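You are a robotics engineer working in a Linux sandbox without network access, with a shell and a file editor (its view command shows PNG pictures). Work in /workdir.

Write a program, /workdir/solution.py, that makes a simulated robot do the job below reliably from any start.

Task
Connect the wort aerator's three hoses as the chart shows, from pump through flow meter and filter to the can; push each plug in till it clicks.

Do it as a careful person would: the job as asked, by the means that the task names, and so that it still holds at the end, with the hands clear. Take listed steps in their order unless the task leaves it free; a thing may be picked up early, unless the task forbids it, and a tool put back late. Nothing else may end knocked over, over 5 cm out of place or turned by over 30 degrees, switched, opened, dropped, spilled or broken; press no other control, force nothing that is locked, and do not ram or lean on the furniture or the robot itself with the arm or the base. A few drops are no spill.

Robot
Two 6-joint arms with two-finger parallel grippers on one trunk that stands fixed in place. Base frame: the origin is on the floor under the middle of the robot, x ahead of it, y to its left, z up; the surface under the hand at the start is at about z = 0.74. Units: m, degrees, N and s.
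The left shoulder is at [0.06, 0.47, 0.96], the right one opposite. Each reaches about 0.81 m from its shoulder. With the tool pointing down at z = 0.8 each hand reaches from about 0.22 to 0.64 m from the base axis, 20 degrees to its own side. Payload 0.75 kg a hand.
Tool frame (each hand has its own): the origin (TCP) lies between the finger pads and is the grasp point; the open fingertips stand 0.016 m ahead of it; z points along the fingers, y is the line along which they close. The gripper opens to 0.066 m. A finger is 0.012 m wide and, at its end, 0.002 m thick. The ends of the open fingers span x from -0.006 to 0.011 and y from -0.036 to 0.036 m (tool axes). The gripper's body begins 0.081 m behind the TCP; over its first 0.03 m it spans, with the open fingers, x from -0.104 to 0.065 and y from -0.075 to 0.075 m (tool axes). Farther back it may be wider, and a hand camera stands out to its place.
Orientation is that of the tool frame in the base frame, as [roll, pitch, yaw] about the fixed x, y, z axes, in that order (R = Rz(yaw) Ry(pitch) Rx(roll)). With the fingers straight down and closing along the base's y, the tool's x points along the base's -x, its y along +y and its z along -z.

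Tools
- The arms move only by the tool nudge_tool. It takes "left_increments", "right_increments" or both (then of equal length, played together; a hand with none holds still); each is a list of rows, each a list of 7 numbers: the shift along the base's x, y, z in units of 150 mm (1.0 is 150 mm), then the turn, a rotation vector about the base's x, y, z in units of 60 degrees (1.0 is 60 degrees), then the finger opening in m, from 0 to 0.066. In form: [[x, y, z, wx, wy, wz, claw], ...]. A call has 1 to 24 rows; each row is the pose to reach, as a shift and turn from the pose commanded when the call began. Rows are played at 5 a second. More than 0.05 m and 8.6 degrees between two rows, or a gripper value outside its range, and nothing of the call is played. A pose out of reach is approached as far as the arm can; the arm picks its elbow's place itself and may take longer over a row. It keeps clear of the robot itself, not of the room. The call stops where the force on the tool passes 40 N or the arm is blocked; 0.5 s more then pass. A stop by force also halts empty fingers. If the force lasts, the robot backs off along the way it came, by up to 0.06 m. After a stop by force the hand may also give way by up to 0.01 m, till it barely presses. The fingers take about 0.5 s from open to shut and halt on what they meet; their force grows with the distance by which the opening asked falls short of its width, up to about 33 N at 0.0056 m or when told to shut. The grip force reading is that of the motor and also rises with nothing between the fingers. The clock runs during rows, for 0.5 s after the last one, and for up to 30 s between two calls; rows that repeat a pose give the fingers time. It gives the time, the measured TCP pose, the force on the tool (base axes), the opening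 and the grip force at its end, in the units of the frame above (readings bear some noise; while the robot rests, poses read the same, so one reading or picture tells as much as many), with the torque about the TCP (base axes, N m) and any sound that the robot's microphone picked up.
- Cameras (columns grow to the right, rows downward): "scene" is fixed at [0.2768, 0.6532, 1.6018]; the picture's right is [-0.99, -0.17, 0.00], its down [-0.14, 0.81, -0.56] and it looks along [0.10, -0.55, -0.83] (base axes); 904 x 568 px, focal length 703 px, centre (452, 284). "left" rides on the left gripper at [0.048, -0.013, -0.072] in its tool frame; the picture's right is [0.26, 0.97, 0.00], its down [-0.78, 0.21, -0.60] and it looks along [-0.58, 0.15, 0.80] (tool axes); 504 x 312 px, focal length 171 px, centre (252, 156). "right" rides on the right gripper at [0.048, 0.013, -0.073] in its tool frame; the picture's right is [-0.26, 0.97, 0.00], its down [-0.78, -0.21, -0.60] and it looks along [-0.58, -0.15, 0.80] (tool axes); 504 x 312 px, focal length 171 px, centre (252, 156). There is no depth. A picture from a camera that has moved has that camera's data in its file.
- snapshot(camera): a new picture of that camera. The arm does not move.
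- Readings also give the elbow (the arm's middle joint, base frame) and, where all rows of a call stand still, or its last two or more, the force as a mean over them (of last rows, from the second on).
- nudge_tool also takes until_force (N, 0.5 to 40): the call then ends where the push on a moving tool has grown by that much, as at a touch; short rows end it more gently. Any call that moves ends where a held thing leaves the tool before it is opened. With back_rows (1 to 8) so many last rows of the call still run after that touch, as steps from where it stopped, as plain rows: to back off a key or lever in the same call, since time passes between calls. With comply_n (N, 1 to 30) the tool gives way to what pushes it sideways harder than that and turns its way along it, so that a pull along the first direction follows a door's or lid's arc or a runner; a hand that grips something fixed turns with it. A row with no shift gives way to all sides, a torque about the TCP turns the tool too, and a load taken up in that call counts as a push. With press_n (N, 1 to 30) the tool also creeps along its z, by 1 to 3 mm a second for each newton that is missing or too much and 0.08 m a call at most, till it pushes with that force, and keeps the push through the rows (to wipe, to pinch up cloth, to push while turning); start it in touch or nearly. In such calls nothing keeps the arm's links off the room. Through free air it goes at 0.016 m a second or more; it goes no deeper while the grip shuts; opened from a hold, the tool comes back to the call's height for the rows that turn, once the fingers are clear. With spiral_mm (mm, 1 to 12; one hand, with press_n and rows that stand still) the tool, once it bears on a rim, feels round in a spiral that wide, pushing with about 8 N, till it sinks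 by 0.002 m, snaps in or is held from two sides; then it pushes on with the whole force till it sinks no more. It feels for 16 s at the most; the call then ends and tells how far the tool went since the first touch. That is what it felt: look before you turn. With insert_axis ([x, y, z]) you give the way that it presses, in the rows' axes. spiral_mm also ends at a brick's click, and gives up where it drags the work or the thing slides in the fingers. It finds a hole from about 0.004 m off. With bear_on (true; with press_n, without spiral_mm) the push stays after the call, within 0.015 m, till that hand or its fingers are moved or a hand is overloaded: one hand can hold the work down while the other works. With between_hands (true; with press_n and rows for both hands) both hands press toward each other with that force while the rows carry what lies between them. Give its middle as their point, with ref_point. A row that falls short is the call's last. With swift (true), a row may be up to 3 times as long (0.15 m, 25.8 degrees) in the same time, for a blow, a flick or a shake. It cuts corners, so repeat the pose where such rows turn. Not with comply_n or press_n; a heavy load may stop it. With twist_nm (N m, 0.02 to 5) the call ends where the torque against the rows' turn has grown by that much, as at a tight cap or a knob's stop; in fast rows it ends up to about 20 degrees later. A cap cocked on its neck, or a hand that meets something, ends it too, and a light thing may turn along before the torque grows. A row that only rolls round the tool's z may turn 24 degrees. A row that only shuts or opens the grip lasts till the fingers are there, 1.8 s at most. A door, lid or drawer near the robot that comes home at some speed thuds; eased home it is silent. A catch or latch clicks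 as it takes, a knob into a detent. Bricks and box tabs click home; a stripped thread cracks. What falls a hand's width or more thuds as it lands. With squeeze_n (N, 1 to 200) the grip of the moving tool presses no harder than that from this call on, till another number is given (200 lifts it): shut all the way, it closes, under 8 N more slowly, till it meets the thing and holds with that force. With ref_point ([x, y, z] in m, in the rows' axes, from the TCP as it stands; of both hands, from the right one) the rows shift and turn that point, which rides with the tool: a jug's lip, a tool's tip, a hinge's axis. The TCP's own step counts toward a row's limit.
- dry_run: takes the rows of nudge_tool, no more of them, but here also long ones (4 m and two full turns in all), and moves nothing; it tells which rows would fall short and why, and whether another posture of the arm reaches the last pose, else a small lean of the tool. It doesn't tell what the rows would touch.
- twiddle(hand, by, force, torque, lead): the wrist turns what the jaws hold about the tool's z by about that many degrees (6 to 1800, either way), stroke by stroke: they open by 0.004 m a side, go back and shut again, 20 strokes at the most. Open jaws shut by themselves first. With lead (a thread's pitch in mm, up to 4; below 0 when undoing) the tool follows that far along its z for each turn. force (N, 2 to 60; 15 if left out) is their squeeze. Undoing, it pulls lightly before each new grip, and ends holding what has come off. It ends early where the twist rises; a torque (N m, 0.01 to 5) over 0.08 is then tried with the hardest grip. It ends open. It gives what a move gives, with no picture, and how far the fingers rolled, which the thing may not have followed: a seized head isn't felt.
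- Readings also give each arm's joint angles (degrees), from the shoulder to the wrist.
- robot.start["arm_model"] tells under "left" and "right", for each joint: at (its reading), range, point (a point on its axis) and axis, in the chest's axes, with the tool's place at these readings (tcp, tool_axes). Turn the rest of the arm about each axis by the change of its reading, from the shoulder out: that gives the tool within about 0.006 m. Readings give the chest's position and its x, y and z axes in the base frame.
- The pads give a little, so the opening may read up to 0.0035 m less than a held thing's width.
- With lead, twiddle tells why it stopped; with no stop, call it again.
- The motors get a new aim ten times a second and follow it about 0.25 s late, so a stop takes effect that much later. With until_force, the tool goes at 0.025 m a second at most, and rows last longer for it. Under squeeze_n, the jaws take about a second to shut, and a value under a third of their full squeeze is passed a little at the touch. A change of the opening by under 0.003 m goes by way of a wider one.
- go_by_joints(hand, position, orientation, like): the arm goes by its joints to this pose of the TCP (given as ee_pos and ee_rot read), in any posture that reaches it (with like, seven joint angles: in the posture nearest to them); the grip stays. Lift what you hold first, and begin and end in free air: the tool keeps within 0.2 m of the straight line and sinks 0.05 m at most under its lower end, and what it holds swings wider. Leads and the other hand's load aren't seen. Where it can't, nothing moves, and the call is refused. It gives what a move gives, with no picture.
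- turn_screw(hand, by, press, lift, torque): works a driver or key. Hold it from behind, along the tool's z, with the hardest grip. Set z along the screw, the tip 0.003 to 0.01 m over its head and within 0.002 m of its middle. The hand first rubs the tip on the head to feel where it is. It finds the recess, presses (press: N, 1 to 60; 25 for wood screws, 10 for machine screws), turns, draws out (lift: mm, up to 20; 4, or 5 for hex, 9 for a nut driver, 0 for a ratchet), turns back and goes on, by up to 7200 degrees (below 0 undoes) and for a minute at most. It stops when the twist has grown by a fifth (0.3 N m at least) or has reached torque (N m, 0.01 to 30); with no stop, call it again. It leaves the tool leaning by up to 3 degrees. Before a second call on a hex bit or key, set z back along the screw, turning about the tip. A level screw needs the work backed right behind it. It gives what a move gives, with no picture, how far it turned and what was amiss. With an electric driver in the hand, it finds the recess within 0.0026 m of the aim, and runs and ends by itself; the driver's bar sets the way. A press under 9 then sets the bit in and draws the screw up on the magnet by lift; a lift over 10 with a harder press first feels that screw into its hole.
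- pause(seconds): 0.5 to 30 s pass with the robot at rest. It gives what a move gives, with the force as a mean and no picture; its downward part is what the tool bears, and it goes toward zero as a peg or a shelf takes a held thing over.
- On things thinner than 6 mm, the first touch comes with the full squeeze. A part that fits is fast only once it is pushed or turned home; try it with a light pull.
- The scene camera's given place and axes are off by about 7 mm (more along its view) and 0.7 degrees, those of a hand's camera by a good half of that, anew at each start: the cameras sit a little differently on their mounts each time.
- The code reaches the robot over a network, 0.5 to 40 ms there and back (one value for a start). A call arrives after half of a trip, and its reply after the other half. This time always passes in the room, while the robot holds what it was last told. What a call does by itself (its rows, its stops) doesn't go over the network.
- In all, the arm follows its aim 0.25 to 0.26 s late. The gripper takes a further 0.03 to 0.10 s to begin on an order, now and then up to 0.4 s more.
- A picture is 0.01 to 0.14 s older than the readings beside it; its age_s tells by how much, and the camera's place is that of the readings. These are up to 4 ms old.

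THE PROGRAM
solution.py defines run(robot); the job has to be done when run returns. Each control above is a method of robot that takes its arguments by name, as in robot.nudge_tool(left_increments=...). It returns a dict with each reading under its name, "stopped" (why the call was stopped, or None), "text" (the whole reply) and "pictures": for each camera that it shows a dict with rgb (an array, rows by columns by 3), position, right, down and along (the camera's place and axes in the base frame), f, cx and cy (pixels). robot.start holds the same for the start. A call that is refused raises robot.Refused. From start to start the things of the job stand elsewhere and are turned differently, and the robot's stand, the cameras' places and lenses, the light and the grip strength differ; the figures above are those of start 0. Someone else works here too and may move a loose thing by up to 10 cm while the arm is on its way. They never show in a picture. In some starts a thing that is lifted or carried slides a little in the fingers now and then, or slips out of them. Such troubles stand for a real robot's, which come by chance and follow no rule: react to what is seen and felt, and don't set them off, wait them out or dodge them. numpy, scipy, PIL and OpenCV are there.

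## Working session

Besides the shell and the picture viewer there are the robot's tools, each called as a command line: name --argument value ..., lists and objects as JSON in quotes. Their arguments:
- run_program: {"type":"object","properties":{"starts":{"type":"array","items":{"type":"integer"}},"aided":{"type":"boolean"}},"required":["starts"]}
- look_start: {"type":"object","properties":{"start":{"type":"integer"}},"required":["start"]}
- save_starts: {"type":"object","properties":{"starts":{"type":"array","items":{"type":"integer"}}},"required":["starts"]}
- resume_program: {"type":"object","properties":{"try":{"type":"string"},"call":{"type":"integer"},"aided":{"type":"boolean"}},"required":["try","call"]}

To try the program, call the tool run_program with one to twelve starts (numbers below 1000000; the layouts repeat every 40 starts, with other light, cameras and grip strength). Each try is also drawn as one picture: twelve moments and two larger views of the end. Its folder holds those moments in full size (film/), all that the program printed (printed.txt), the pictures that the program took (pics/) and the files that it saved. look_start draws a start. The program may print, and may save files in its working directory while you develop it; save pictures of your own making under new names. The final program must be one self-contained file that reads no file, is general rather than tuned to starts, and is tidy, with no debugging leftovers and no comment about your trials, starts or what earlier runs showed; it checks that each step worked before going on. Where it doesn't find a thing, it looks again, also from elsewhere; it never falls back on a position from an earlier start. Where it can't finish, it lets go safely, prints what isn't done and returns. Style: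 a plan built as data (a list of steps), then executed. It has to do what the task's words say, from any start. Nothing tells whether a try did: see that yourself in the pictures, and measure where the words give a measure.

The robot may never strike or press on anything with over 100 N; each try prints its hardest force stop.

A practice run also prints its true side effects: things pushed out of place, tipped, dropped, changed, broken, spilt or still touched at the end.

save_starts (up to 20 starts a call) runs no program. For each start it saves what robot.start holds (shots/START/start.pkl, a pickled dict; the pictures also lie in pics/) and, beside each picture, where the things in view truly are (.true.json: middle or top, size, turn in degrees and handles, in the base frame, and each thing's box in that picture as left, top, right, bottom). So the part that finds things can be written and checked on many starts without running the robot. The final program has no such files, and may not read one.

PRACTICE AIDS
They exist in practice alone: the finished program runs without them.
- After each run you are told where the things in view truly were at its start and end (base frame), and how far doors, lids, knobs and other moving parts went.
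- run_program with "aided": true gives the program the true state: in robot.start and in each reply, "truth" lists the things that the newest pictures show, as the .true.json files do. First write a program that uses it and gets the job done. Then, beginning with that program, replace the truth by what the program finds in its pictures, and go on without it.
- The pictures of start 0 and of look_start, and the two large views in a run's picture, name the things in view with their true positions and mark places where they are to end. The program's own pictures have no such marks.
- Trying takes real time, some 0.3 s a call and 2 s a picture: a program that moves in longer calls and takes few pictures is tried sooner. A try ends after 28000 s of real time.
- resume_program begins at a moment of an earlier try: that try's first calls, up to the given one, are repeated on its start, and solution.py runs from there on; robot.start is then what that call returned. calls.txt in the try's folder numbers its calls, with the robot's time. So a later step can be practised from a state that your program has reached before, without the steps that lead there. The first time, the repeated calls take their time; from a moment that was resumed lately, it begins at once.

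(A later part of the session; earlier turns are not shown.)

```bash
cd /workdir && cat t26.py && time OMP_NUM_THREADS=1 timeout 560 python t26.py 0 2>&1 | tail -40
```

```text
from ld import *
import sys
from multiprocessing import Pool
cv2.setNumThreads(1)
R=pickle.load(open('surveys.pkl','rb'))
L=pickle.load(open('runs/034_start27/log.pkl','rb')); R.append(dict(run='034_start27',L=dict(L,log=L['log'][:12],calls=None)))
K=float(sys.argv[1])
def work(r):
    job=Job(FakeRobot(r['L']['start'])); rig=job.rig
    rng=np.random.default_rng(abs(hash(r['run'])+int(K*10))%2**31)
    d={a:K*Arm.ERROR_SPREAD[:6]*rng.normal(size=6) for a in job.arms}
    views=[view_of(job,e) for e in r['L']['log'][:12]]
    for v in views: v.joints=v.joints+d[v.arm]; v.locate()
    looks=[(v,find_sockets(v,np.arange(*ROW_RANGE,0.05))) for v in views[:2]]
    mouths=[v.meet(p,2,SOCKET_Z) for v,px in looks for p in px]
    fx=rig.face_x=np.median([m[0] for m in mouths] or [0])
    ys=[m[1] for m in mouths if abs(m[0]-fx)<0.05]; row=len(ys)>=5 and np.ptp(ys)>0.35
    looks+=[(v,find_sockets(v,fx+np.array([-0.025,0,0.025]))) for v in views[2:]]
    heels={a:find_heels([v for v,_ in looks if v.arm is a]) for a in job.arms}
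    ok=rig.measure(looks,heels)
    if ok:
        dd=np.array([rig.ys[s]-rig.ys['pump OUT'] for s in SOCKETS])-[0,-.145,-.215,-.33,-.40,-.56]
        out='%.1f fx%+.0f e%.1f'%(1000*abs(dd).max(),1000*(fx-rig.face_x),max(abs(a.errors/Arm.ERROR_SPREAD).max() for a in job.arms))
        if not K and r['L']['ys']: out+=' d%.1f'%(1000*(rig.face_x-r['L']['face_x']))
    else: out='FAIL'
    return r['run'].replace('_start','/')+(' ' if row else ' NOROW ')+out
if __name__=='__main__':
  with Pool(2) as P: print(' | '.join(P.map(work,R,1)))
020/0 0.1 fx+4 e1.1 d0.4 | 021/1 0.6 fx-6 e1.6 d0.1 | 021/10 0.4 fx+2 e1.8 d0.1 | 021/14 0.2 fx-23 e2.2 d-0.6 | 021/3 0.4 fx-3 e1.4 d-0.1 | 021/4 1.1 fx-11 e1.5 d-0.0 | 021/6 0.2 fx-10 e1.5 d0.1 | 021/7 0.2 fx+13 e2.4 d0.0 | 021/9 0.7 fx+2 e1.7 d-0.1 | 024/1 0.2 fx-6 e1.7 d0.1 | 024/10 1.1 fx+2 e1.8 d-0.2 | 024/14 0.4 fx-23 e2.3 d-0.6 | 024/6 0.5 fx-11 e1.6 d-0.5 | 024/9 0.9 fx+3 e1.3 d-0.0 | 025/11 1.2 fx-15 e1.7 d0.0 | 025/12 0.8 fx-9 e1.6 d0.0 | 025/13 0.6 fx+1 e0.9 d0.1 | 025/2 0.1 fx-12 e1.1 d-0.2 | 025/5 0.4 fx+10 e1.2 d0.4 | 025/8 0.7 fx-4 e1.1 d0.2 | 026/15 0.9 fx+31 e1.9 d0.1 | 026/16 0.6 fx-16 e1.4 d-0.0 | 026/17 0.4 fx-21 e1.7 d0.0 | 026/18 0.6 fx+5 e1.4 d-0.1 | 026/19 0.2 fx-17 e1.5 d0.6 | 026/45 0.4 fx+9 e1.2 d-0.0 | 026/46 0.3 fx-13 e1.4 d0.0 | 026/51 0.8 fx-19 e2.1 d0.0 | 027/20 0.2 fx+3 e1.0 d-0.0 | 027/21 0.4 fx-4 e1.6 d0.1 | 027/22 0.5 fx+6 e1.4 d0.0 | 027/23 0.4 fx-11 e1.5 d0.1 | 027/24 0.6 fx-21 e1.2 d-0.0 | 028/44 0.5 fx-7 e1.9 d0.0 | 028/60 0.5 fx+6 e1.7 d0.0 | 028/61 0.5 fx-14 e1.6 d-0.2 | 028/63 0.9 fx-3 e1.1 d0.0 | 031/40 0.3 fx+8 e1.2 d0.1 | 031/41 0.5 fx-9 e1.5 d-0.2 | 031/42 0.4 fx-10 e1.3 d-0.0 | 031/43 0.5 fx-4 e1.5 d0.2 | 031/47 0.5 fx+10 e2.4 d11.8 | 031/48 0.8 fx-12 e1.2 d0.0 | 031/49 0.3 fx+10 e1.4 d-0.0 | 031/84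 1.3 fx-14 e1.5 d0.0 | 034/27 0.6 fx+30 e2.7
real	5m39.033s
user	10m32.171s
sys	0m22.001s
```

run_program --starts '[179,185,186,187,189,190,192,194,196,200,201,202]'

```text
start 179: the program ran to its end; ended at 429 s after 264 calls; force stops 0; side effects: none; picture: runs/057_start179/film.png
truly, at the start (base frame, m): yellow hose middle [0.428, 0.081, 0.744]; hose plug middle [0.394, 0.338, 0.748], turned 175.0 degrees; hose plug middle [0.483, -0.17, 0.748], turned -1.0 degrees; red hose middle [0.345, 0.002, 0.746]; hose plug middle [0.437, 0.241, 0.748], turned 172.0 degrees; hose plug middle [0.343, -0.248, 0.748], turned 17.0 degrees; blue hose middle [0.421, -0.067, 0.746]; hose plug middle [0.449, 0.192, 0.748], turned -3.0 degrees; hose plug middle [0.418, -0.328, 0.748], turned -4.0 degrees
truly, at the end (base frame, m): yellow hose middle [0.443, -0.087, 0.763]; hose plug middle [0.556, 0.075, 0.79], turned -85.0 degrees; hose plug middle [0.556, -0.18, 0.79], turned 91.0 degrees; red hose middle [0.451, -0.155, 0.767]; hose plug middle [0.556, 0.005, 0.79], turned 88.0 degrees; hose plug middle [0.555, -0.34, 0.79], turned 100.0 degrees; blue hose middle [0.446, 0.055, 0.762]; hose plug middle [0.556, 0.22, 0.79], turned 88.0 degrees; hose plug middle [0.556, -0.11, 0.79], turned -94.0 degrees
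END t=429 6 snaps 6 pics 50 cpu 45

start 185: the program ran to its end; ended at 467 s after 271 calls; force stops 0; side effects: none; picture: runs/057_start185/film.png
truly, at the start (base frame, m): yellow hose middle [0.346, 0.011, 0.744]; hose plug middle [0.333, 0.273, 0.748], turned -175.0 degrees; hose plug middle [0.383, -0.248, 0.748], turned 6.0 degrees; red hose middle [0.499, 0.091, 0.744]; hose plug middle [0.516, 0.352, 0.748], turned 178.0 degrees; hose plug middle [0.505, -0.171, 0.748], turned 0.0 degrees; blue hose middle [0.46, 0.112, 0.744]; hose plug middle [0.47, 0.373, 0.748], turned 180.0 degrees; hose plug middle [0.473, -0.15, 0.748], turned 1.0 degrees
truly, at the end (base frame, m): yellow hose middle [0.448, -0.066, 0.767]; hose plug middle [0.556, 0.105, 0.79], turned -89.0 degrees; hose plug middle [0.556, -0.24, 0.79], turned -94.0 degrees; red hose middle [0.446, 0.155, 0.762]; hose plug middle [0.556, 0.32, 0.79], turned 89.0 degrees; hose plug middle [0.556, -0.01, 0.79], turned -90.0 degrees; blue hose middle [0.432, 0.047, 0.762]; hose plug middle [0.556, 0.175, 0.79], turned -89.0 degrees; hose plug middle [0.556, -0.08, 0.79], turned 90.0 degrees
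END t=467 6 snaps 6 pics 52 cpu 56

start 186: the program ran to its end; ended at 422 s after 251 calls; force stops 0; side effects: none; picture: runs/057_start186/film.png
truly, at the start (base frame, m): yellow hose middle [0.307, -0.046, 0.744]; hose plug middle [0.322, 0.215, 0.748], turned 178.0 degrees; hose plug middle [0.315, -0.308, 0.748], turned 0.0 degrees; red hose middle [0.473, -0.019, 0.744]; hose plug middle [0.435, 0.239, 0.748], turned -170.0 degrees; hose plug middle [0.535, -0.273, 0.748], turned 12.0 degrees; blue hose middle [0.465, 0.008, 0.746]; hose plug middle [0.531, 0.259, 0.748], turned 175.0 degrees; hose plug middle [0.448, -0.247, 0.748], turned 10.0 degrees
truly, at the end (base frame, m): yellow hose middle [0.447, -0.167, 0.768]; hose plug middle [0.556, 0.005, 0.79], turned -82.0 degrees; hose plug middle [0.557, -0.34, 0.79], turned 93.0 degrees; red hose middle [0.432, -0.053, 0.762]; hose plug middle [0.556, 0.075, 0.79], turned -98.0 degrees; hose plug middle [0.556, -0.18, 0.79], turned 92.0 degrees; blue hose middle [0.446, 0.055, 0.762]; hose plug middle [0.556, 0.22, 0.79], turned 86.0 degrees; hose plug middle [0.556, -0.11, 0.79], turned -91.0 degrees; funnel lid middle [0.405, 0.65, 0.752], turned -90.0 degrees
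END t=422 6 snaps 6 pics 50 cpu 43

start 187: the program ran to its end; ended at 441 s after 278 calls; force stops 0; side effects: none; picture: runs/057_start187/film.png
truly, at the start (base frame, m): yellow hose middle [0.356, 0.075, 0.744]; hose plug middle [0.421, 0.329, 0.748], turned 167.0 degrees; hose plug middle [0.314, -0.183, 0.748], turned -11.0 degrees; red hose middle [0.45, -0.08, 0.744]; hose plug middle [0.461, 0.182, 0.748], turned 180.0 degrees; hose plug middle [0.463, -0.341, 0.748], turned 1.0 degrees; blue hose middle [0.299, 0.005, 0.744]; hose plug middle [0.352, 0.261, 0.748], turned 170.0 degrees; hose plug middle [0.27, -0.255, 0.748], turned -9.0 degrees
truly, at the end (base frame, m): yellow hose middle [0.381, -0.002, 0.763]; hose plug middle [0.506, 0.125, 0.79], turned -90.0 degrees; hose plug middle [0.506, -0.13, 0.79], turned 96.0 degrees; red hose middle [0.396, 0.106, 0.762]; hose plug middle [0.506, 0.27, 0.79], turned 88.0 degrees; hose plug middle [0.506, -0.06, 0.79], turned -98.0 degrees; blue hose middle [0.398, -0.116, 0.768]; hose plug middle [0.506, 0.055, 0.79], turned 89.0 degrees; hose plug middle [0.506, -0.29, 0.79], turned -99.0 degrees
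END t=441 6 snaps 6 pics 52 cpu 44

start 189: the program ran to its end; ended at 431 s after 263 calls; force stops 0; side effects: none; picture: runs/057_start189/film.png
truly, at the start (base frame, m): yellow hose middle [0.348, 0.013, 0.744]; hose plug middle [0.329, 0.273, 0.748], turned -171.0 degrees; hose plug middle [0.393, -0.244, 0.748], turned 7.0 degrees; red hose middle [0.296, -0.067, 0.744]; hose plug middle [0.31, 0.194, 0.748], turned 5.0 degrees; hose plug middle [0.289, -0.329, 0.748], turned -3.0 degrees; blue hose middle [0.355, -0.072, 0.746]; hose plug middle [0.391, 0.185, 0.748], turned 178.0 degrees; hose plug middle [0.355, -0.332, 0.748], turned -1.0 degrees; hose chart middle [0.727, 0.006, 0.898], turned -74.0 degrees
truly, at the end (base frame, m): yellow hose middle [0.331, -0.052, 0.762]; hose plug middle [0.456, 0.075, 0.79], turned -86.0 degrees; hose plug middle [0.456, -0.18, 0.79], turned 92.0 degrees; red hose middle [0.348, -0.166, 0.767]; hose plug middle [0.456, 0.005, 0.79], turned 89.0 degrees; hose plug middle [0.456, -0.34, 0.789], turned 104.0 degrees; blue hose middle [0.346, 0.055, 0.762]; hose plug middle [0.456, 0.22, 0.79], turned 89.0 degrees; hose plug middle [0.456, -0.11, 0.79], turned -101.0 degrees; funnel lid middle [0.305, 0.65, 0.752], turned -90.0 degrees; gasket ring middle [0.435, 0.598, 0.755], turned -90.0 degrees
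END t=431 6 snaps 6 pics 51 cpu 47

start 190: the program ran to its end; ended at 490 s after 280 calls; force stops 0; side effects: none; picture: runs/057_start190/film.png
truly, at the start (base frame, m): yellow hose middle [0.374, 0.165, 0.744]; hose plug middle [0.422, 0.422, 0.748], turned 171.0 degrees; hose plug middle [0.349, -0.096, 0.748], turned -7.0 degrees; red hose middle [0.433, 0.097, 0.744]; hose plug middle [0.447, 0.359, 0.748], turned 179.0 degrees; hose plug middle [0.44, -0.164, 0.748], turned 0.0 degrees; blue hose middle [0.472, -0.013, 0.744]; hose plug middle [0.503, 0.247, 0.748], turned 175.0 degrees; hose plug middle [0.463, -0.275, 0.748], turned -4.0 degrees
truly, at the end (base frame, m): yellow hose middle [0.447, -0.066, 0.768]; hose plug middle [0.556, 0.105, 0.79], turned 83.0 degrees; hose plug middle [0.556, -0.24, 0.79], turned -93.0 degrees; red hose middle [0.432, 0.048, 0.762]; hose plug middle [0.556, 0.175, 0.79], turned -87.0 degrees; hose plug middle [0.556, -0.08, 0.79], turned 119.0 degrees; blue hose middle [0.446, 0.155, 0.763]; hose plug middle [0.556, 0.32, 0.79], turned 89.0 degrees; hose plug middle [0.556, -0.01, 0.79], turned -91.0 degrees
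END t=490 6 snaps 6 pics 52 cpu 64

start 192: the program ran to its end; ended at 420 s after 259 calls; force stops 0; side effects: none; picture: runs/057_start192/film.png
truly, at the start (base frame, m): yellow hose middle [0.275, 0.027, 0.744]; hose plug middle [0.277, 0.289, 0.748], turned -179.0 degrees; hose plug middle [0.296, -0.234, 0.748], turned 3.0 degrees; red hose middle [0.409, -0.076, 0.744]; hose plug middle [0.48, 0.176, 0.748], turned 166.0 degrees; hose plug middle [0.361, -0.334, 0.748], turned -12.0 degrees; blue hose middle [0.494, 0.034, 0.744]; hose plug middle [0.491, 0.296, 0.748], turned -178.0 degrees; hose plug middle [0.519, -0.226, 0.748], turned 3.0 degrees
truly, at the end (base frame, m): yellow hose middle [0.397, -0.116, 0.77]; hose plug middle [0.506, 0.055, 0.79], turned -44.0 degrees; hose plug middle [0.506, -0.29, 0.79], turned -105.0 degrees; red hose middle [0.382, -0.004, 0.761]; hose plug middle [0.506, 0.125, 0.79], turned -92.0 degrees; hose plug middle [0.506, -0.13, 0.79], turned 93.0 degrees; blue hose middle [0.395, 0.105, 0.766]; hose plug middle [0.506, 0.27, 0.789], turned 88.0 degrees; hose plug middle [0.506, -0.06, 0.79], turned 90.0 degrees
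END t=420 6 snaps 6 pics 51 cpu 44

start 194: the program ran to its end; ended at 442 s after 260 calls; force stops 0; side effects: none; picture: runs/057_start194/film.png
truly, at the start (base frame, m): yellow hose middle [0.403, 0.245, 0.744]; hose plug middle [0.458, 0.501, 0.748], turned 167.0 degrees; hose plug middle [0.375, -0.016, 0.748], turned 176.0 degrees; red hose middle [0.417, 0.104, 0.744]; hose plug middle [0.463, 0.362, 0.748], turned 172.0 degrees; hose plug middle [0.386, -0.157, 0.748], turned -9.0 degrees; blue hose middle [0.282, 0.117, 0.744]; hose plug middle [0.276, 0.379, 0.748], turned -177.0 degrees; hose plug middle [0.31, -0.143, 0.748], turned 4.0 degrees; hose chart middle [0.731, 0.245, 0.898], turned -106.0 degrees
truly, at the end (base frame, m): yellow hose middle [0.381, 0.098, 0.761]; hose plug middle [0.506, 0.225, 0.79], turned -90.0 degrees; hose plug middle [0.506, -0.03, 0.789], turned 92.0 degrees; red hose middle [0.395, 0.205, 0.761]; hose plug middle [0.506, 0.37, 0.79], turned 89.0 degrees; hose plug middle [0.506, 0.04, 0.789], turned -141.0 degrees; blue hose middle [0.398, -0.016, 0.767]; hose plug middle [0.506, 0.155, 0.79], turned 87.0 degrees; hose plug middle [0.506, -0.19, 0.79], turned -93.0 degrees
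END t=442 6 snaps 6 pics 50 cpu 50

start 196: the program ran to its end; ended at 421 s after 253 calls; force stops 0; side effects: none; picture: runs/057_start196/film.png
truly, at the start (base frame, m): yellow hose middle [0.253, 0.092, 0.744]; hose plug middle [0.261, 0.353, 0.748], turned 180.0 degrees; hose plug middle [0.267, -0.17, 0.748], turned 2.0 degrees; red hose middle [0.367, 0.071, 0.744]; hose plug middle [0.343, 0.326, 0.748], turned -7.0 degrees; hose plug middle [0.429, -0.181, 0.748], turned 4.0 degrees; blue hose middle [0.349, 0.007, 0.746]; hose plug middle [0.376, 0.263, 0.748], turned 177.0 degrees; hose plug middle [0.375, -0.25, 0.748], turned 3.0 degrees; hose chart middle [0.711, 0.099, 0.898], turned -99.0 degrees
truly, at the end (base frame, m): yellow hose middle [0.347, -0.065, 0.769]; hose plug middle [0.456, 0.105, 0.79], turned 89.0 degrees; hose plug middle [0.456, -0.24, 0.79], turned -85.0 degrees; red hose middle [0.332, 0.047, 0.762]; hose plug middle [0.456, 0.175, 0.79], turned 89.0 degrees; hose plug middle [0.456, -0.08, 0.79], turned 89.0 degrees; blue hose middle [0.346, 0.156, 0.762]; hose plug middle [0.456, 0.32, 0.79], turned 88.0 degrees; hose plug middle [0.456, -0.01, 0.79], turned -100.0 degrees
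END t=421 6 snaps 6 pics 50 cpu 46

start 200: the program ran to its end; ended at 425 s after 257 calls; force stops 0; side effects: none; picture: runs/057_start200/film.png
truly, at the start (base frame, m): yellow hose middle [0.369, 0.141, 0.744]; hose plug middle [0.38, 0.403, 0.748], turned 179.0 degrees; hose plug middle [0.381, -0.12, 0.748], turned 1.0 degrees; red hose middle [0.287, 0.09, 0.744]; hose plug middle [0.312, 0.35, 0.748], turned 176.0 degrees; hose plug middle [0.284, -0.172, 0.748], turned -2.0 degrees; blue hose middle [0.428, 0.067, 0.744]; hose plug middle [0.405, 0.328, 0.748], turned -173.0 degrees; hose plug middle [0.473, -0.19, 0.748], turned 8.0 degrees; hose chart middle [0.705, 0.074, 0.898], turned -98.0 degrees
truly, at the end (base frame, m): yellow hose middle [0.381, 0.048, 0.763]; hose plug middle [0.506, 0.175, 0.79], turned -94.0 degrees; hose plug middle [0.506, -0.08, 0.79], turned 114.0 degrees; red hose middle [0.398, -0.065, 0.769]; hose plug middle [0.506, 0.105, 0.79], turned 88.0 degrees; hose plug middle [0.506, -0.24, 0.79], turned -91.0 degrees; blue hose middle [0.397, 0.154, 0.763]; hose plug middle [0.506, 0.32, 0.79], turned 89.0 degrees; hose plug middle [0.506, -0.01, 0.79], turned -89.0 degrees
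END t=425 6 snaps 6 pics 50 cpu 44

start 201: the program ran to its end; ended at 428 s after 261 calls; force stops 0; side effects: none; picture: runs/057_start201/film.png
truly, at the start (base frame, m): yellow hose middle [0.331, 0.196, 0.746]; hose plug middle [0.339, 0.44, 0.748], turned -5.0 degrees; hose plug middle [0.458, -0.006, 0.748], turned -122.0 degrees; red hose middle [0.417, 0.008, 0.745]; hose plug middle [0.382, 0.266, 0.748], turned -13.0 degrees; hose plug middle [0.483, -0.244, 0.748], turned -169.0 degrees; blue hose middle [0.371, 0.02, 0.744]; hose plug middle [0.445, 0.263, 0.748], turned 166.0 degrees; hose plug middle [0.366, -0.233, 0.748], turned -4.0 degrees; hose chart middle [0.725, 0.152, 0.898], turned -90.0 degrees
truly, at the end (base frame, m): yellow hose middle [0.409, 0.094, 0.779]; hose plug middle [0.506, 0.225, 0.79], turned 92.0 degrees; hose plug middle [0.506, -0.03, 0.79], turned 90.0 degrees; red hose middle [0.399, 0.189, 0.766]; hose plug middle [0.506, 0.37, 0.79], turned 89.0 degrees; hose plug middle [0.506, 0.04, 0.79], turned 119.0 degrees; blue hose middle [0.403, -0.005, 0.763]; hose plug middle [0.506, 0.155, 0.79], turned 86.0 degrees; hose plug middle [0.506, -0.19, 0.79], turned -107.0 degrees
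END t=428 6 snaps 6 pics 51 cpu 45

start 202: the program ran to its end; ended at 436 s after 272 calls; force stops 0; side effects: none; picture: runs/057_start202/film.png
truly, at the start (base frame, m): yellow hose middle [0.414, 0.05, 0.744]; hose plug middle [0.396, 0.312, 0.748], turned -174.0 degrees; hose plug middle [0.455, -0.208, 0.748], turned 7.0 degrees; red hose middle [0.364, -0.002, 0.744]; hose plug middle [0.359, 0.259, 0.748], turned -177.0 degrees; hose plug middle [0.39, -0.263, 0.748], turned 4.0 degrees; blue hose middle [0.277, 0.041, 0.744]; hose plug middle [0.307, 0.301, 0.748], turned 175.0 degrees; hose plug middle [0.27, -0.22, 0.748], turned -4.0 degrees
truly, at the end (base frame, m): yellow hose middle [0.396, 0.105, 0.763]; hose plug middle [0.506, 0.27, 0.79], turned 90.0 degrees; hose plug middle [0.506, -0.06, 0.79], turned -92.0 degrees; red hose middle [0.382, -0.004, 0.762]; hose plug middle [0.506, 0.125, 0.79], turned -90.0 degrees; hose plug middle [0.506, -0.13, 0.79], turned 95.0 degrees; blue hose middle [0.398, -0.117, 0.769]; hose plug middle [0.506, 0.055, 0.79], turned 89.0 degrees; hose plug middle [0.506, -0.29, 0.79], turned -91.0 degrees
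END t=436 6 snaps 6 pics 50 cpu 44
```

```bash
cd /workdir && rm -rf src_v7 && cp -r src src_v7 && sed -n 1,520p final.py
```

```text
"""Connects the wort aerator's three hoses with two arms and their hand cameras.

The sockets are surveyed first; they also calibrate both arms. Then each plug is found,
picked up, measured in the fingers and pushed home until it clicks. Units: m and degrees.
"""
from collections import Counter
from contextlib import suppress
from dataclasses import dataclass, replace
from itertools import chain, islice, permutations, product

import cv2
import numpy as np
from scipy import ndimage
from scipy.optimize import least_squares
from scipy.spatial import ConvexHull
from scipy.spatial.transform import Rotation
from scipy.special import expit

X, Y, Z = np.eye(3)
BENCH_Z = 0.74
# From the sockets toward the robot: how far the bench goes, and how far things are safe on it.
BENCH_DEPTH, SAFE_DEPTH = 0.26, 0.22

# A plug, along its axis from its middle toward its tip: (place, radius).
PLUG_RADIUS = 0.008
BARREL = ((-0.0215, 0.005), (-0.0175, PLUG_RADIUS), (0.0095, PLUG_RADIUS))
SLEEVE = ((-0.0295, 0.0035), (-0.0215, 0.0035))
NIPPLE = ((0.0095, 0.0042), (0.0215, 0.0042))
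# The edges that it shows from behind: places, radius, angles round it, weight, what lies inside.
REAR_EDGES = (([-0.0232], 0.0037, np.linspace(-90, 90, 9), 0.7, "hose"),
              ([-0.03, -0.028, -0.026], 0.0036, [-90, 90], 0.3, "hose"),
              ([-0.0185], 0.0082, [-130, -115, -100, -85, 85, 100, 115, 130], 0.7, "any"),
              ([-0.012, 0.002, 0.007], 0.0082, [-84, 84], 0.3, "any"))
FRONT_EDGE = ([0.0095], 0.0076, np.linspace(-50, 50, 11), 1, "white")
PLUG_TIP, PLUG_SHOULDER = 0.0215, 0.0095
LYING_Z = BENCH_Z + PLUG_RADIUS
HOSE_RADIUS, HOSE_LENGTH = 0.003, 0.52  # the length is from plug to plug
STIFF_LEAD = 0.07  # held this close to it, a hose steers its plug
# Hose colours as (log red/green, log blue/green), relative to the bench.
HUES = {"blue": (-0.3, 0.55), "yellow": (0.3, -1.1), "red": (1.0, -0.1)}

# The sockets stand in a row, facing the robot.
ROW_RANGE = 0.42, 0.68  # the x between which the row is looked for
SOCKET_Z, SOCKET_LENGTH, PAIR_SPACING = BENCH_Z + 0.05, 0.022, 0.07
SOCKETS = ("pump OUT", "filter IN", "filter OUT", "meter IN", "meter OUT", "can AIR")
CHART = (("pump OUT", "meter IN"), ("meter OUT", "filter IN"), ("filter OUT", "can AIR"))
CHART_ORDER = [socket for link in CHART for socket in link]
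# The blocks of each device: (depth from, depth to, half width, height), from its front.
DEVICES = {
    "pump": ((0, 0.095, 0.048, 0.106),),
    "filter": ((0, 0.066, 0.06, 0.111), (0.003, 0.063, 0.03, 0.19)),
    "meter": ((0, 0.055, 0.06, 0.106), (0.015, 0.045, 0.022, 0.215)),
    "can": ((0, 0.16, 0.025, 0.18), (0.004, 0.15, 0.045, 0.18), (0.014, 0.14, 0.063, 0.19),
            (0.032, 0.12, 0.078, 0.2), (0.04, 0.12, 0.05, 0.27)),
}

# The gripper, in its own frame.
WIDE, GRIP_TILT = 0.066, 32
SHIFT_Z, CARRY_Z = BENCH_Z + 0.06, BENCH_Z + 0.095
GENTLE_SQUEEZES, FULL_SQUEEZE = (7, 15), 200  # N
HEEL, TOE = np.array([0.0105, 0, 0.016]), np.array([-0.006, 0, 0.016])
FINGERTIP, PALM = np.array([0.002, 0, 0.0195]), np.array([-0.016, 0, -0.082])
# Down at the bench, the robot's own platform keeps the palm ahead of this x.
PLATFORM_X = 0.258


class Trouble(Exception):
    """A step did not work."""


# ---------------------------------------------------------------- geometry

def unit(vector):
    return np.asarray(vector, float) / np.linalg.norm(vector)


def distance(first, second):
    return np.linalg.norm(first - second)


def least_distance(points, point):
    return np.linalg.norm(points - point, axis=1).min(initial=1)


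def commonest(values, within):
    """The value that most of the others lie close to."""
    return min(values, key=lambda value: np.minimum(abs(np.subtract(values, value)), within).sum())


def inverted(pose):
    return -pose[0] @ pose[1], pose[1].T


def turn(vector):
    """The matrix of a rotation vector, in radians."""
    return Rotation.from_rotvec(vector).as_matrix()


def turn_vector(matrix):
    return Rotation.from_matrix(matrix).as_rotvec()


def wrap(radians):
    return (radians + np.pi) % (2 * np.pi) - np.pi


def level(heading):
    """The level direction with a heading."""
    return np.array([np.cos(np.radians(heading)), np.sin(np.radians(heading)), 0.0])


def heading_of(direction):
    return np.degrees(np.arctan2(direction[1], direction[0]))


def tool_axes(heading, tilt, roll=0.0):
    """Fingers down, facing `heading`, tipped forward by `tilt` and rolled about the heading."""
    lean = Rotation.from_euler("ZXY", [heading, roll, -tilt], degrees=True)
    return lean.as_matrix() @ np.diag([-1.0, 1.0, -1.0])


def tool_angles(axes):
    """The heading, tilt and roll that `tool_axes` takes."""
    lean = Rotation.from_matrix(axes @ np.diag([-1.0, 1.0, -1.0]))
    heading, roll, pitch = lean.as_euler("ZXY", degrees=True)
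    return np.array([heading, -pitch, roll])


def finger_direction(axes):
    """The way down between the fingers, whatever the hand's tilt."""
    heading, _, roll = tool_angles(axes)
    return tool_axes(heading, 0, roll)[:, 2]


def grid(xs, ys, zs):
    return np.squeeze(np.stack(np.meshgrid(xs, ys, zs, indexing="ij"), -1))


def hand_outline(opening):
    """Points on the outside of the hand: those of the fingers, and those of its body."""
    cells = grid(np.linspace(0, 1, 4), [0, 0.5, 1], np.linspace(0, 0.084, 8))
    width, thickness, length = cells.reshape(-1, 3).T
    finger = np.transpose([-0.006 - 0.33 * length + width * (0.017 + 0.55 * length),
                           opening / 2 + thickness * (0.003 + 0.41 * length), 0.016 - length])
    body = [*product((-0.035, 0.025), np.linspace(-0.075, 0.075, 7), (-0.085, -0.11)),
            *product((-0.06, -0.085, -0.104), (-0.021, 0, 0.021), (-0.098,)),
            *product((-0.112,), (-0.021, 0, 0.021), (-0.118, -0.14)),
            *product((0.069,), (-0.025, 0.025), (-0.072, -0.09)),
            *product((-0.035, 0.035), (-0.04, 0.04), (-0.16, -0.2))]
    return np.concatenate([finger, finger * [1, -1, 1]]), np.array(body)


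# ---------------------------------------------------------------- arms

class Arm:
    """One arm. Poses are (position, axes), true as far as the arm is calibrated."""

    JOINT_AXES = (Z, Y, Y, X, Y, X)
    WRIST_TO_TOOL = np.array([[0, 0, 1.0], [0, 1, 0], [-1, 0, 0]])
    FRICTION = np.radians([0.08, 0.68, 0.38, 0.15, 0.2, 0.15])
    STIFFNESS = np.array([43, 265, 227, 10, 37, 10.4])
    # How far readings may be off: the joints, the arm's foot, the camera's place and axes.
    ERROR_SPREAD = np.r_[np.radians([0.7, 0.4, 0.4, 2.5, 2, 2.5]), [0.005] * 6,
                         np.radians([0.4] * 3)]

    def __init__(self, robot, name):
        self.robot, self.name, self.side = robot, name, 1 if name == "left" else -1
        model, chest = robot.start["arm_model"][name], robot.start["chest position"]
        points = np.array([*(model["point"][i] for i in (1, 3, 5)), model["tcp"]]) + chest
        self.shoulder = points[0]
        self.upper, self.fore, self.hand = np.linalg.norm(np.diff(points, axis=0), axis=1)
        self.errors = np.zeros(len(self.ERROR_SPREAD))
        self.opening = WIDE
        self.sounds = []
        self.held = None  # the plug in the fingers, in the tool frame
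        self.load = None  # the grip with which something was taken off the bench
        self.note(robot.start)
        self.sent = self.forward(self.read)
        self.sag, self.slack = np.zeros(6), np.zeros(6)  # how far the joints trail: load, friction

    def note(self, reply):
        """Takes in the readings of a reply."""
        axes = Rotation.from_euler("xyz", reply[self.name + "_ee_rot"], degrees=True).as_matrix()
        self.read = self.inverse(np.array(reply[self.name + "_ee_pos"]), axes)
        self.width = reply[self.name + "_grip_width"]
        if reply.get("heard"):
            self.sounds.append(str(reply["heard"]))

    def forward(self, joints):
        """The tool's pose at one or more sets of joint angles, in radians."""
        position, axes = self.shoulder, np.eye(3)
        lengths = (0, self.upper, self.fore, 0, self.hand, 0)
        for axis, angle, length in zip(self.JOINT_AXES, np.transpose(joints), lengths):
            axes = axes @ turn(np.multiply.outer(angle, axis))
            position = position + length * axes[..., 0]
        return position, axes @ self.WRIST_TO_TOOL

    def inverse(self, position, axes):
        wrist = position - self.hand * axes[:, 2] - self.shoulder
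        span = np.clip(np.linalg.norm(wrist), 0.05, self.upper + self.fore - 1e-6)
        waist, dip = np.arctan2(wrist[1], wrist[0]), np.arctan2(-wrist[2], np.hypot(*wrist[:2]))
        rise = np.arccos((self.upper ** 2 + span ** 2 - self.fore ** 2) / (2 * self.upper * span))
        drop = np.arccos((self.fore ** 2 + span ** 2 - self.upper ** 2) / (2 * self.fore * span))
        forearm = Rotation.from_euler("ZY", [waist, dip + drop]).as_matrix()
        bend = Rotation.from_matrix(forearm.T @ axes @ self.WRIST_TO_TOOL.T)
        return np.r_[waist, dip - rise, rise + drop, bend.as_euler("XYX")]

    def true_pose(self, joints, errors):
        position, axes = self.forward(joints + errors[:6])
        return position + errors[6:9], axes

    @property
    def pose(self):
        return self.true_pose(self.read, self.errors)

    @property
    def span(self):
        """How far apart the fingers are, or are about to be."""
        return max(self.opening, self.width)

    def joints_for(self, pose):
        return self.inverse(pose[0] - self.errors[6:9], pose[1]) - self.errors[:6]

    def ease(self, pose):
        """Degrees to spare before the elbow or the wrist is straight, or a joint at its end."""
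        _, shoulder, elbow, twist, bend, roll = np.degrees(self.joints_for(pose))
        return min(elbow - 22, 150 - elbow, shoulder + 150, bend - 12, 120 - bend,
                   160 - abs(twist), 170 - abs(roll))

    def path(self, start, end, step=0.04):
        """Poses along the straight way, with a gentle start and stop."""
        angles = np.array([tool_angles(start[1]), tool_angles(end[1])])
        angles[:, 0] = (angles[:, 0] + 40 * self.side + 180) % 360 - 180 - 40 * self.side
        shift, swing = end[0] - start[0], angles[1] - angles[0]
        bound = np.linalg.norm(swing[1:]) + abs(swing[0])
        count = int(np.ceil(1.5 * max(np.linalg.norm(shift) / step, bound / 8, 0.5)))
        shares = [3 * t * t - 2 * t ** 3 for t in np.arange(1, count + 1) / count]
        return [(start[0] + s * shift, tool_axes(*(angles[0] + s * swing))) for s in shares]

    def play(self, poses, **options):
        """Sends commanded poses; gives the reason if the robot stopped short of them."""
        for first in range(0, len(poses), 24):
            part = poses[first:first + 24]
            rows = [[*(position - self.sent[0]) / 0.15,
                     *turn_vector(axes @ self.sent[1].T) / np.radians(60), self.opening]
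                    for position, axes in part]
            try:
                reply = self.robot.nudge_tool(**{self.name + "_increments": rows}, **options)
            except self.robot.Refused as refusal:
                return str(refusal)
            self.note(reply)
            self.sent = part[-1]
            if reply["stopped"] or "out of reach" in reply["text"]:
                self.sent = self.forward(self.read)
                return reply["stopped"] or "out of reach"
        return None

    def wind_up(self, joints, force):
        """How far the soft joints give when the held plug pushes with a force."""
        position, axes = self.forward(joints + 1e-5 * np.r_[np.zeros((1, 6)), np.eye(6)])
        points = position + axes @ (self.held.centre + PLUG_SHOULDER * self.held.axis)
        return (points[1:] - points[0]) @ force / 1e-5 / self.STIFFNESS

    def move(self, pose, step=0.04, rest=2, touching=False, push=0):
        """Goes straight to a pose, allowing for the sag and the friction of the joints."""
        before, goal = self.read, self.joints_for(pose)
        way = wrap(goal - before)
        slack = np.where(abs(way) > np.radians(0.06), self.FRICTION * np.sign(way), self.slack)
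        if push:
            goal = goal + self.wind_up(goal, push * X)
        poses = self.path(self.sent, self.forward(goal + self.sag + slack), step)
        stopped = self.play(poses + poses[-1:] * rest)
        if stopped:
            raise Trouble(f"the {self.name} arm stopped: {stopped}")
        moved, lag = wrap(self.read - before), wrap(self.inverse(*self.sent) - self.read)
        self.slack = np.where(abs(moved) > np.radians(0.12), self.FRICTION * np.sign(moved),
                              np.clip(lag - self.sag, -self.FRICTION, self.FRICTION))
        if rest and not touching:
            self.sag = lag - self.slack

    def settle(self, pose, tolerance, tries=5):
        """Moves to a pose and corrects until the position is within a tolerance on each axis."""
        for _ in range(tries):
            self.move(pose, step=0.02, rest=1)
            if np.all(abs(self.pose[0] - pose[0]) <= tolerance):
                break

    def touch_down(self, pose):
        """Sets the fingertips on the bench without pressing; gives how far above it they stay.

        Friction may hold the hand up short of the bench, so it is given a second push.
        """
        above = 0
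        for pushes in (1, 2):
            self.move((pose[0] - above * Z, pose[1]), step=0.012, rest=1, touching=True)
            above = self.pose[0][2] - pose[0][2]
            if not 0.003 < above < 0.01:
                break
        if above > 0.001:
            self.play([(self.sent[0] + pushes * above * Z, self.sent[1])] * 2)
        return above

    def grip(self, opening, squeeze=FULL_SQUEEZE):
        if opening != self.opening or not opening:
            self.opening = opening
            if all(self.play([self.sent] * 4, squeeze_n=squeeze) for _ in range(3)):
                raise Trouble(f"the {self.name} fingers keep being stopped")

    def shut_on(self, radius):
        """Shuts the fingers and checks that a round thing of that radius is between them.

        They feel for it gently first: a hard pinch would shoot a neighbouring plug away.
        """
        for squeeze in GENTLE_SQUEEZES:
            self.grip(0.0, squeeze)
            if self.width < 2 * radius + 0.005:
                self.grip(self.width + 0.004)
                self.grip(0.0)
                break
        if not 2 * radius - 0.0035 < self.width < 2 * radius + 0.0005:
            raise Trouble(f"the {self.name} fingers shut on {1000 * self.width:.1f} mm")

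    def look(self):
        return View(self.robot.snapshot(camera=self.name)["pictures"][self.name], self)


# ---------------------------------------------------------------- pictures

class View:
    """A hand camera's picture, with its colours measured against the green bench."""

    def __init__(self, picture, arm):
        self.arm, self.joints = arm, arm.read
        self.focal, self.middle = picture["f"], np.array([picture["cx"], picture["cy"]]) - 0.5
        position, axes = arm.forward(arm.read)
        given = np.transpose([picture["right"], picture["down"], picture["along"]])
        self.mount = (axes.T @ (picture["position"] - position),
                      axes.T @ Rotation.from_matrix(given).as_matrix())
        self.locate()

        self.rgb = np.asarray(picture["rgb"], np.float32)
        self.logs = np.log(cv2.GaussianBlur(self.rgb, (0, 0), 0.8) + 12)
        logs = np.log(cv2.GaussianBlur(self.rgb, (0, 0), 0.6) + 6)
        red, blue, light = logs[..., 0] - logs[..., 1], logs[..., 2] - logs[..., 1], logs.mean(2)
        bench = (abs(red + blue + 0.38) < 0.22) & (abs(red - blue) < 0.45) & (light > np.log(50))
        if bench.sum() < 500:
            bench = light > np.median(light)
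        self.bench_level = np.exp(np.median(light[bench]))
        red, blue, self.light = (m - np.median(m[bench]) for m in (red, blue, light))
        self.hues = {}
        for colour, hue in HUES.items():
            (along, across), full = unit(hue).tolist(), float(np.hypot(*hue))
            depth, off = red * along + blue * across, abs(red * across - blue * along)
            self.hues[colour] = (np.clip((depth / full - 0.15) / 0.45, 0, 1)
                                 * np.clip((self.light + 0.5 * depth + 1) / 0.3, 0, 1)
                                 * np.clip((0.12 + 0.42 * depth - off) / 0.1, 0, 1))
        lit = np.clip((self.light + 1.1) / 0.3, 0, 1)
        tint = np.hypot(red - 0.15, blue - 0.09)
        self.tint = np.minimum(tint + 1 - lit, 0.16)
        green = np.float32((tint > 0.09) & (np.hypot(red, blue) < 0.12)) * lit
        gloss, shade = (cv2.blur(green * image, (61, 61)) / (cv2.blur(green, (61, 61)) + 0.02)
                        for image in (0.175 - tint, self.light))
        self.white = (np.clip((0.2 - gloss - tint) / 0.1, 0, 1) * lit
                      * np.clip((self.light - np.minimum(shade, 0) + 0.1) / 0.4, 0, 1))

    def covered(self, colour):
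        """Where a hose of another colour hides what lies under it."""
        others = np.max([hue for name, hue in self.hues.items() if name != colour], axis=0)
        return cv2.dilate(others, None)

    def locate(self):
        """Places the camera by the arm's present calibration."""
        self.hand = self.arm.true_pose(self.joints, self.arm.errors)
        offset, lens = corrected_mount(*self.mount, self.arm.errors)
        self.position, self.axes = self.hand[0] + self.hand[1] @ offset, self.hand[1] @ lens

    def pixels(self, local):
        return self.middle + self.focal * local[..., :2] / np.maximum(local[..., 2:], 1e-3)

    def project(self, points):
        return self.pixels((points - self.position) @ self.axes)

    def ray(self, pixel):
        return np.array([*(pixel - self.middle) / self.focal, 1])

    def meet(self, pixel, axis, value):
        """Where a pixel's ray meets the plane on which one coordinate has a value."""
        ray = self.axes @ self.ray(pixel)
        return self.position + ray * (value - self.position[axis]) / ray[axis]

    def sample(self, image, points):
        """An image's values at a two-dimensional array of points."""
        return sample(image, self.project(points))


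def corrected_mount(offset, lens, errors):
    """A camera's place and axes in the tool frame, with its arm's errors taken out."""
    return offset + errors[9:12], turn(errors[12:15]) @ lens


def sample(image, pixels):
    return cv2.remap(image, pixels.astype(np.float32), None, cv2.INTER_LINEAR)


def find_bores(view, face_x, ys):
    """(score, pixel) of each dark bore in a bright ring on the upright plane at face_x."""
    step = 0.0007
    points = grid(face_x, np.arange(*ys, step), SOCKET_Z + np.arange(-0.045, 0.045, step))
    image = view.sample(view.rgb.mean(2), points)
    radius = np.hypot(*np.mgrid[-13:14, -13:14]) * step
    blur = 0.55 * (face_x - view.position[0]) / view.focal
    disc = np.float32(radius < 0.0088) / np.sum(radius < 0.0088)
    ring = 1 / (1 + np.exp((0.0042 - radius) / blur))
    ring = ring - np.sum(ring * disc)
    spread = cv2.filter2D(image ** 2, -1, disc) - cv2.filter2D(image, -1, disc) ** 2
    score = (cv2.filter2D(image, -1, np.float32(ring * disc))
             / np.sqrt(np.sum(ring ** 2 * disc) * (np.maximum(spread, 0) + 9)))
    peaks = (score > 0.8) & (score == ndimage.maximum_filter(score, 15))
    found = []
    for i, j in np.argwhere(peaks[13:-13, 13:-13]) + 13:
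        rows = np.array([score[i - 1:i + 2, j], score[i, j - 1:j + 2]])
        offset = 0.5 * (rows[:, 0] - rows[:, 2]) / (rows @ [1, -2, 1] - 1e-9)
        found.append((score[i, j], view.project(points[i, j] + step * np.r_[0, offset])))
    return found


def find_sockets(view, face_xs):
    """The pixels of the socket mouths in a view, if the row is near one of face_xs."""
    found = []
    for face_x in face_xs:
        half = min(0.45, 1.3 * (face_x - view.position[0]))
        found += find_bores(view, face_x, view.position[1] + np.array([-half, half]))
    pixels = []
    for _, pixel in sorted(found, key=lambda f: -f[0]):
        if all(np.linalg.norm(pixel - other) > 6 for other in pixels):
            pixels.append(pixel)
    return pixels


def name_sockets(view, mouths):
    """The names of the socket mouths that the picture alone tells: on the blue pump, or in pairs.

    The filter's pair is on a white face, the meter's on a black one, each with IN to the left.
    """
    names = [None] * len(mouths)
    for i, mouth in enumerate(mouths):
        beside = mouth + grid(SOCKET_LENGTH, [-0.02, 0.02], [-0.008, 0, 0.008])
        if view.sample(view.hues["blue"], beside).mean(1).max() > 0.6:
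            names[i] = "pump OUT"
    for (i, left), (j, right) in product(enumerate(mouths), repeat=2):
        if abs(left[1] - right[1] - PAIR_SPACING) < 0.015:
            face = grid(SOCKET_LENGTH, np.linspace(-0.045, 0.045, 13), np.linspace(-0.03, 0.03, 9))
            bright = np.median(view.sample(view.light, (left + right) / 2 + face)) > -0.45
            device = "filter" if bright else "meter"
            names[i], names[j] = device + " IN", device + " OUT"
    return names


def find_heels(views):
    """The pixels of the open fingertips' rear corners: the fingers are dark in every view."""
    light = np.sort([v.rgb.mean(2) / v.bench_level for v in views], axis=0)[-2]
    light = cv2.resize(np.float32(light), None, fx=4, fy=4, interpolation=cv2.INTER_CUBIC)
    parts, _ = ndimage.label(cv2.morphologyEx(np.uint8(light < 0.6), cv2.MORPH_OPEN, None))
    fingers = (np.argwhere(np.isin(parts, parts[-40][parts[-40] > 0]))[:, ::-1] - 1.5) / 4
    offset, lens = views[0].mount
    corners = []
    for side in (1, -1):
        heel = HEEL + side * WIDE / 2 * Y
        outward = np.array([0.002, -side * 0.001, 0.001])
        near, beyond = views[0].pixels(([heel, heel + outward] - offset) @ lens)
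        close = fingers[np.linalg.norm(fingers - near, axis=1) < 40]
        if not len(close):
            raise Trouble("the fingertips cannot be made out")
        corners.append(close[np.argmax(close @ (beyond - near))])
    return np.array(corners)


# ---------------------------------------------------------------- the devices

class Rig:
    """The row of devices: where the sockets are and what the hands must keep off."""

    def __init__(self):
        self.face_x = ROW_RANGE[0] + 0.03  # until the row is seen, the hands keep short of this
        self.ys = {}
        self.seated = {}  # the colour of the plug in each socket that has one

    @property
    def middle(self):
        return (max(self.ys.values()) + min(self.ys.values())) / 2

    def mouth(self, socket):
        return np.array([self.face_x, self.ys[socket], SOCKET_Z])

    def seat(self, socket):
        """The middle of a plug that is home in a socket."""
        return self.mouth(socket) - 0.0075 * X

    def anchors(self, colour):
        """Where a hose is held by its plugs in sockets."""
        return [self.seat(socket) for socket, seated in self.seated.items() if seated == colour]

    def blocks(self):
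        """The low and high corners of the boxes that the devices take up."""
        front = self.face_x + SOCKET_LENGTH
        if len(self.ys) < len(SOCKETS):
            return np.array([[(self.face_x - 0.02, -1, 0), (2, 1, BENCH_Z + 0.27)]])
        blocks = [[(front + 0.085, -1, 0), (2, 1, 1.3)]]
        for device, parts in DEVICES.items():
            y = np.mean([y for socket, y in self.ys.items() if socket.startswith(device)])
            blocks += [[(front + near, y - half, 0), (front + far, y + half, BENCH_Z + height)]
                       for near, far, half, height in parts]
        for socket, y in self.ys.items():
            out = 0.045 if socket in self.seated else 0
            blocks.append([(self.face_x - out, y - 0.011, SOCKET_Z - 0.011),
                           (front, y + 0.011, SOCKET_Z + 0.011)])
        return np.array(blocks)

    def clearance(self, pose, opening, fingers=True):
        """The room that the hand has to spare, beyond a small margin, from devices and bench."""
```

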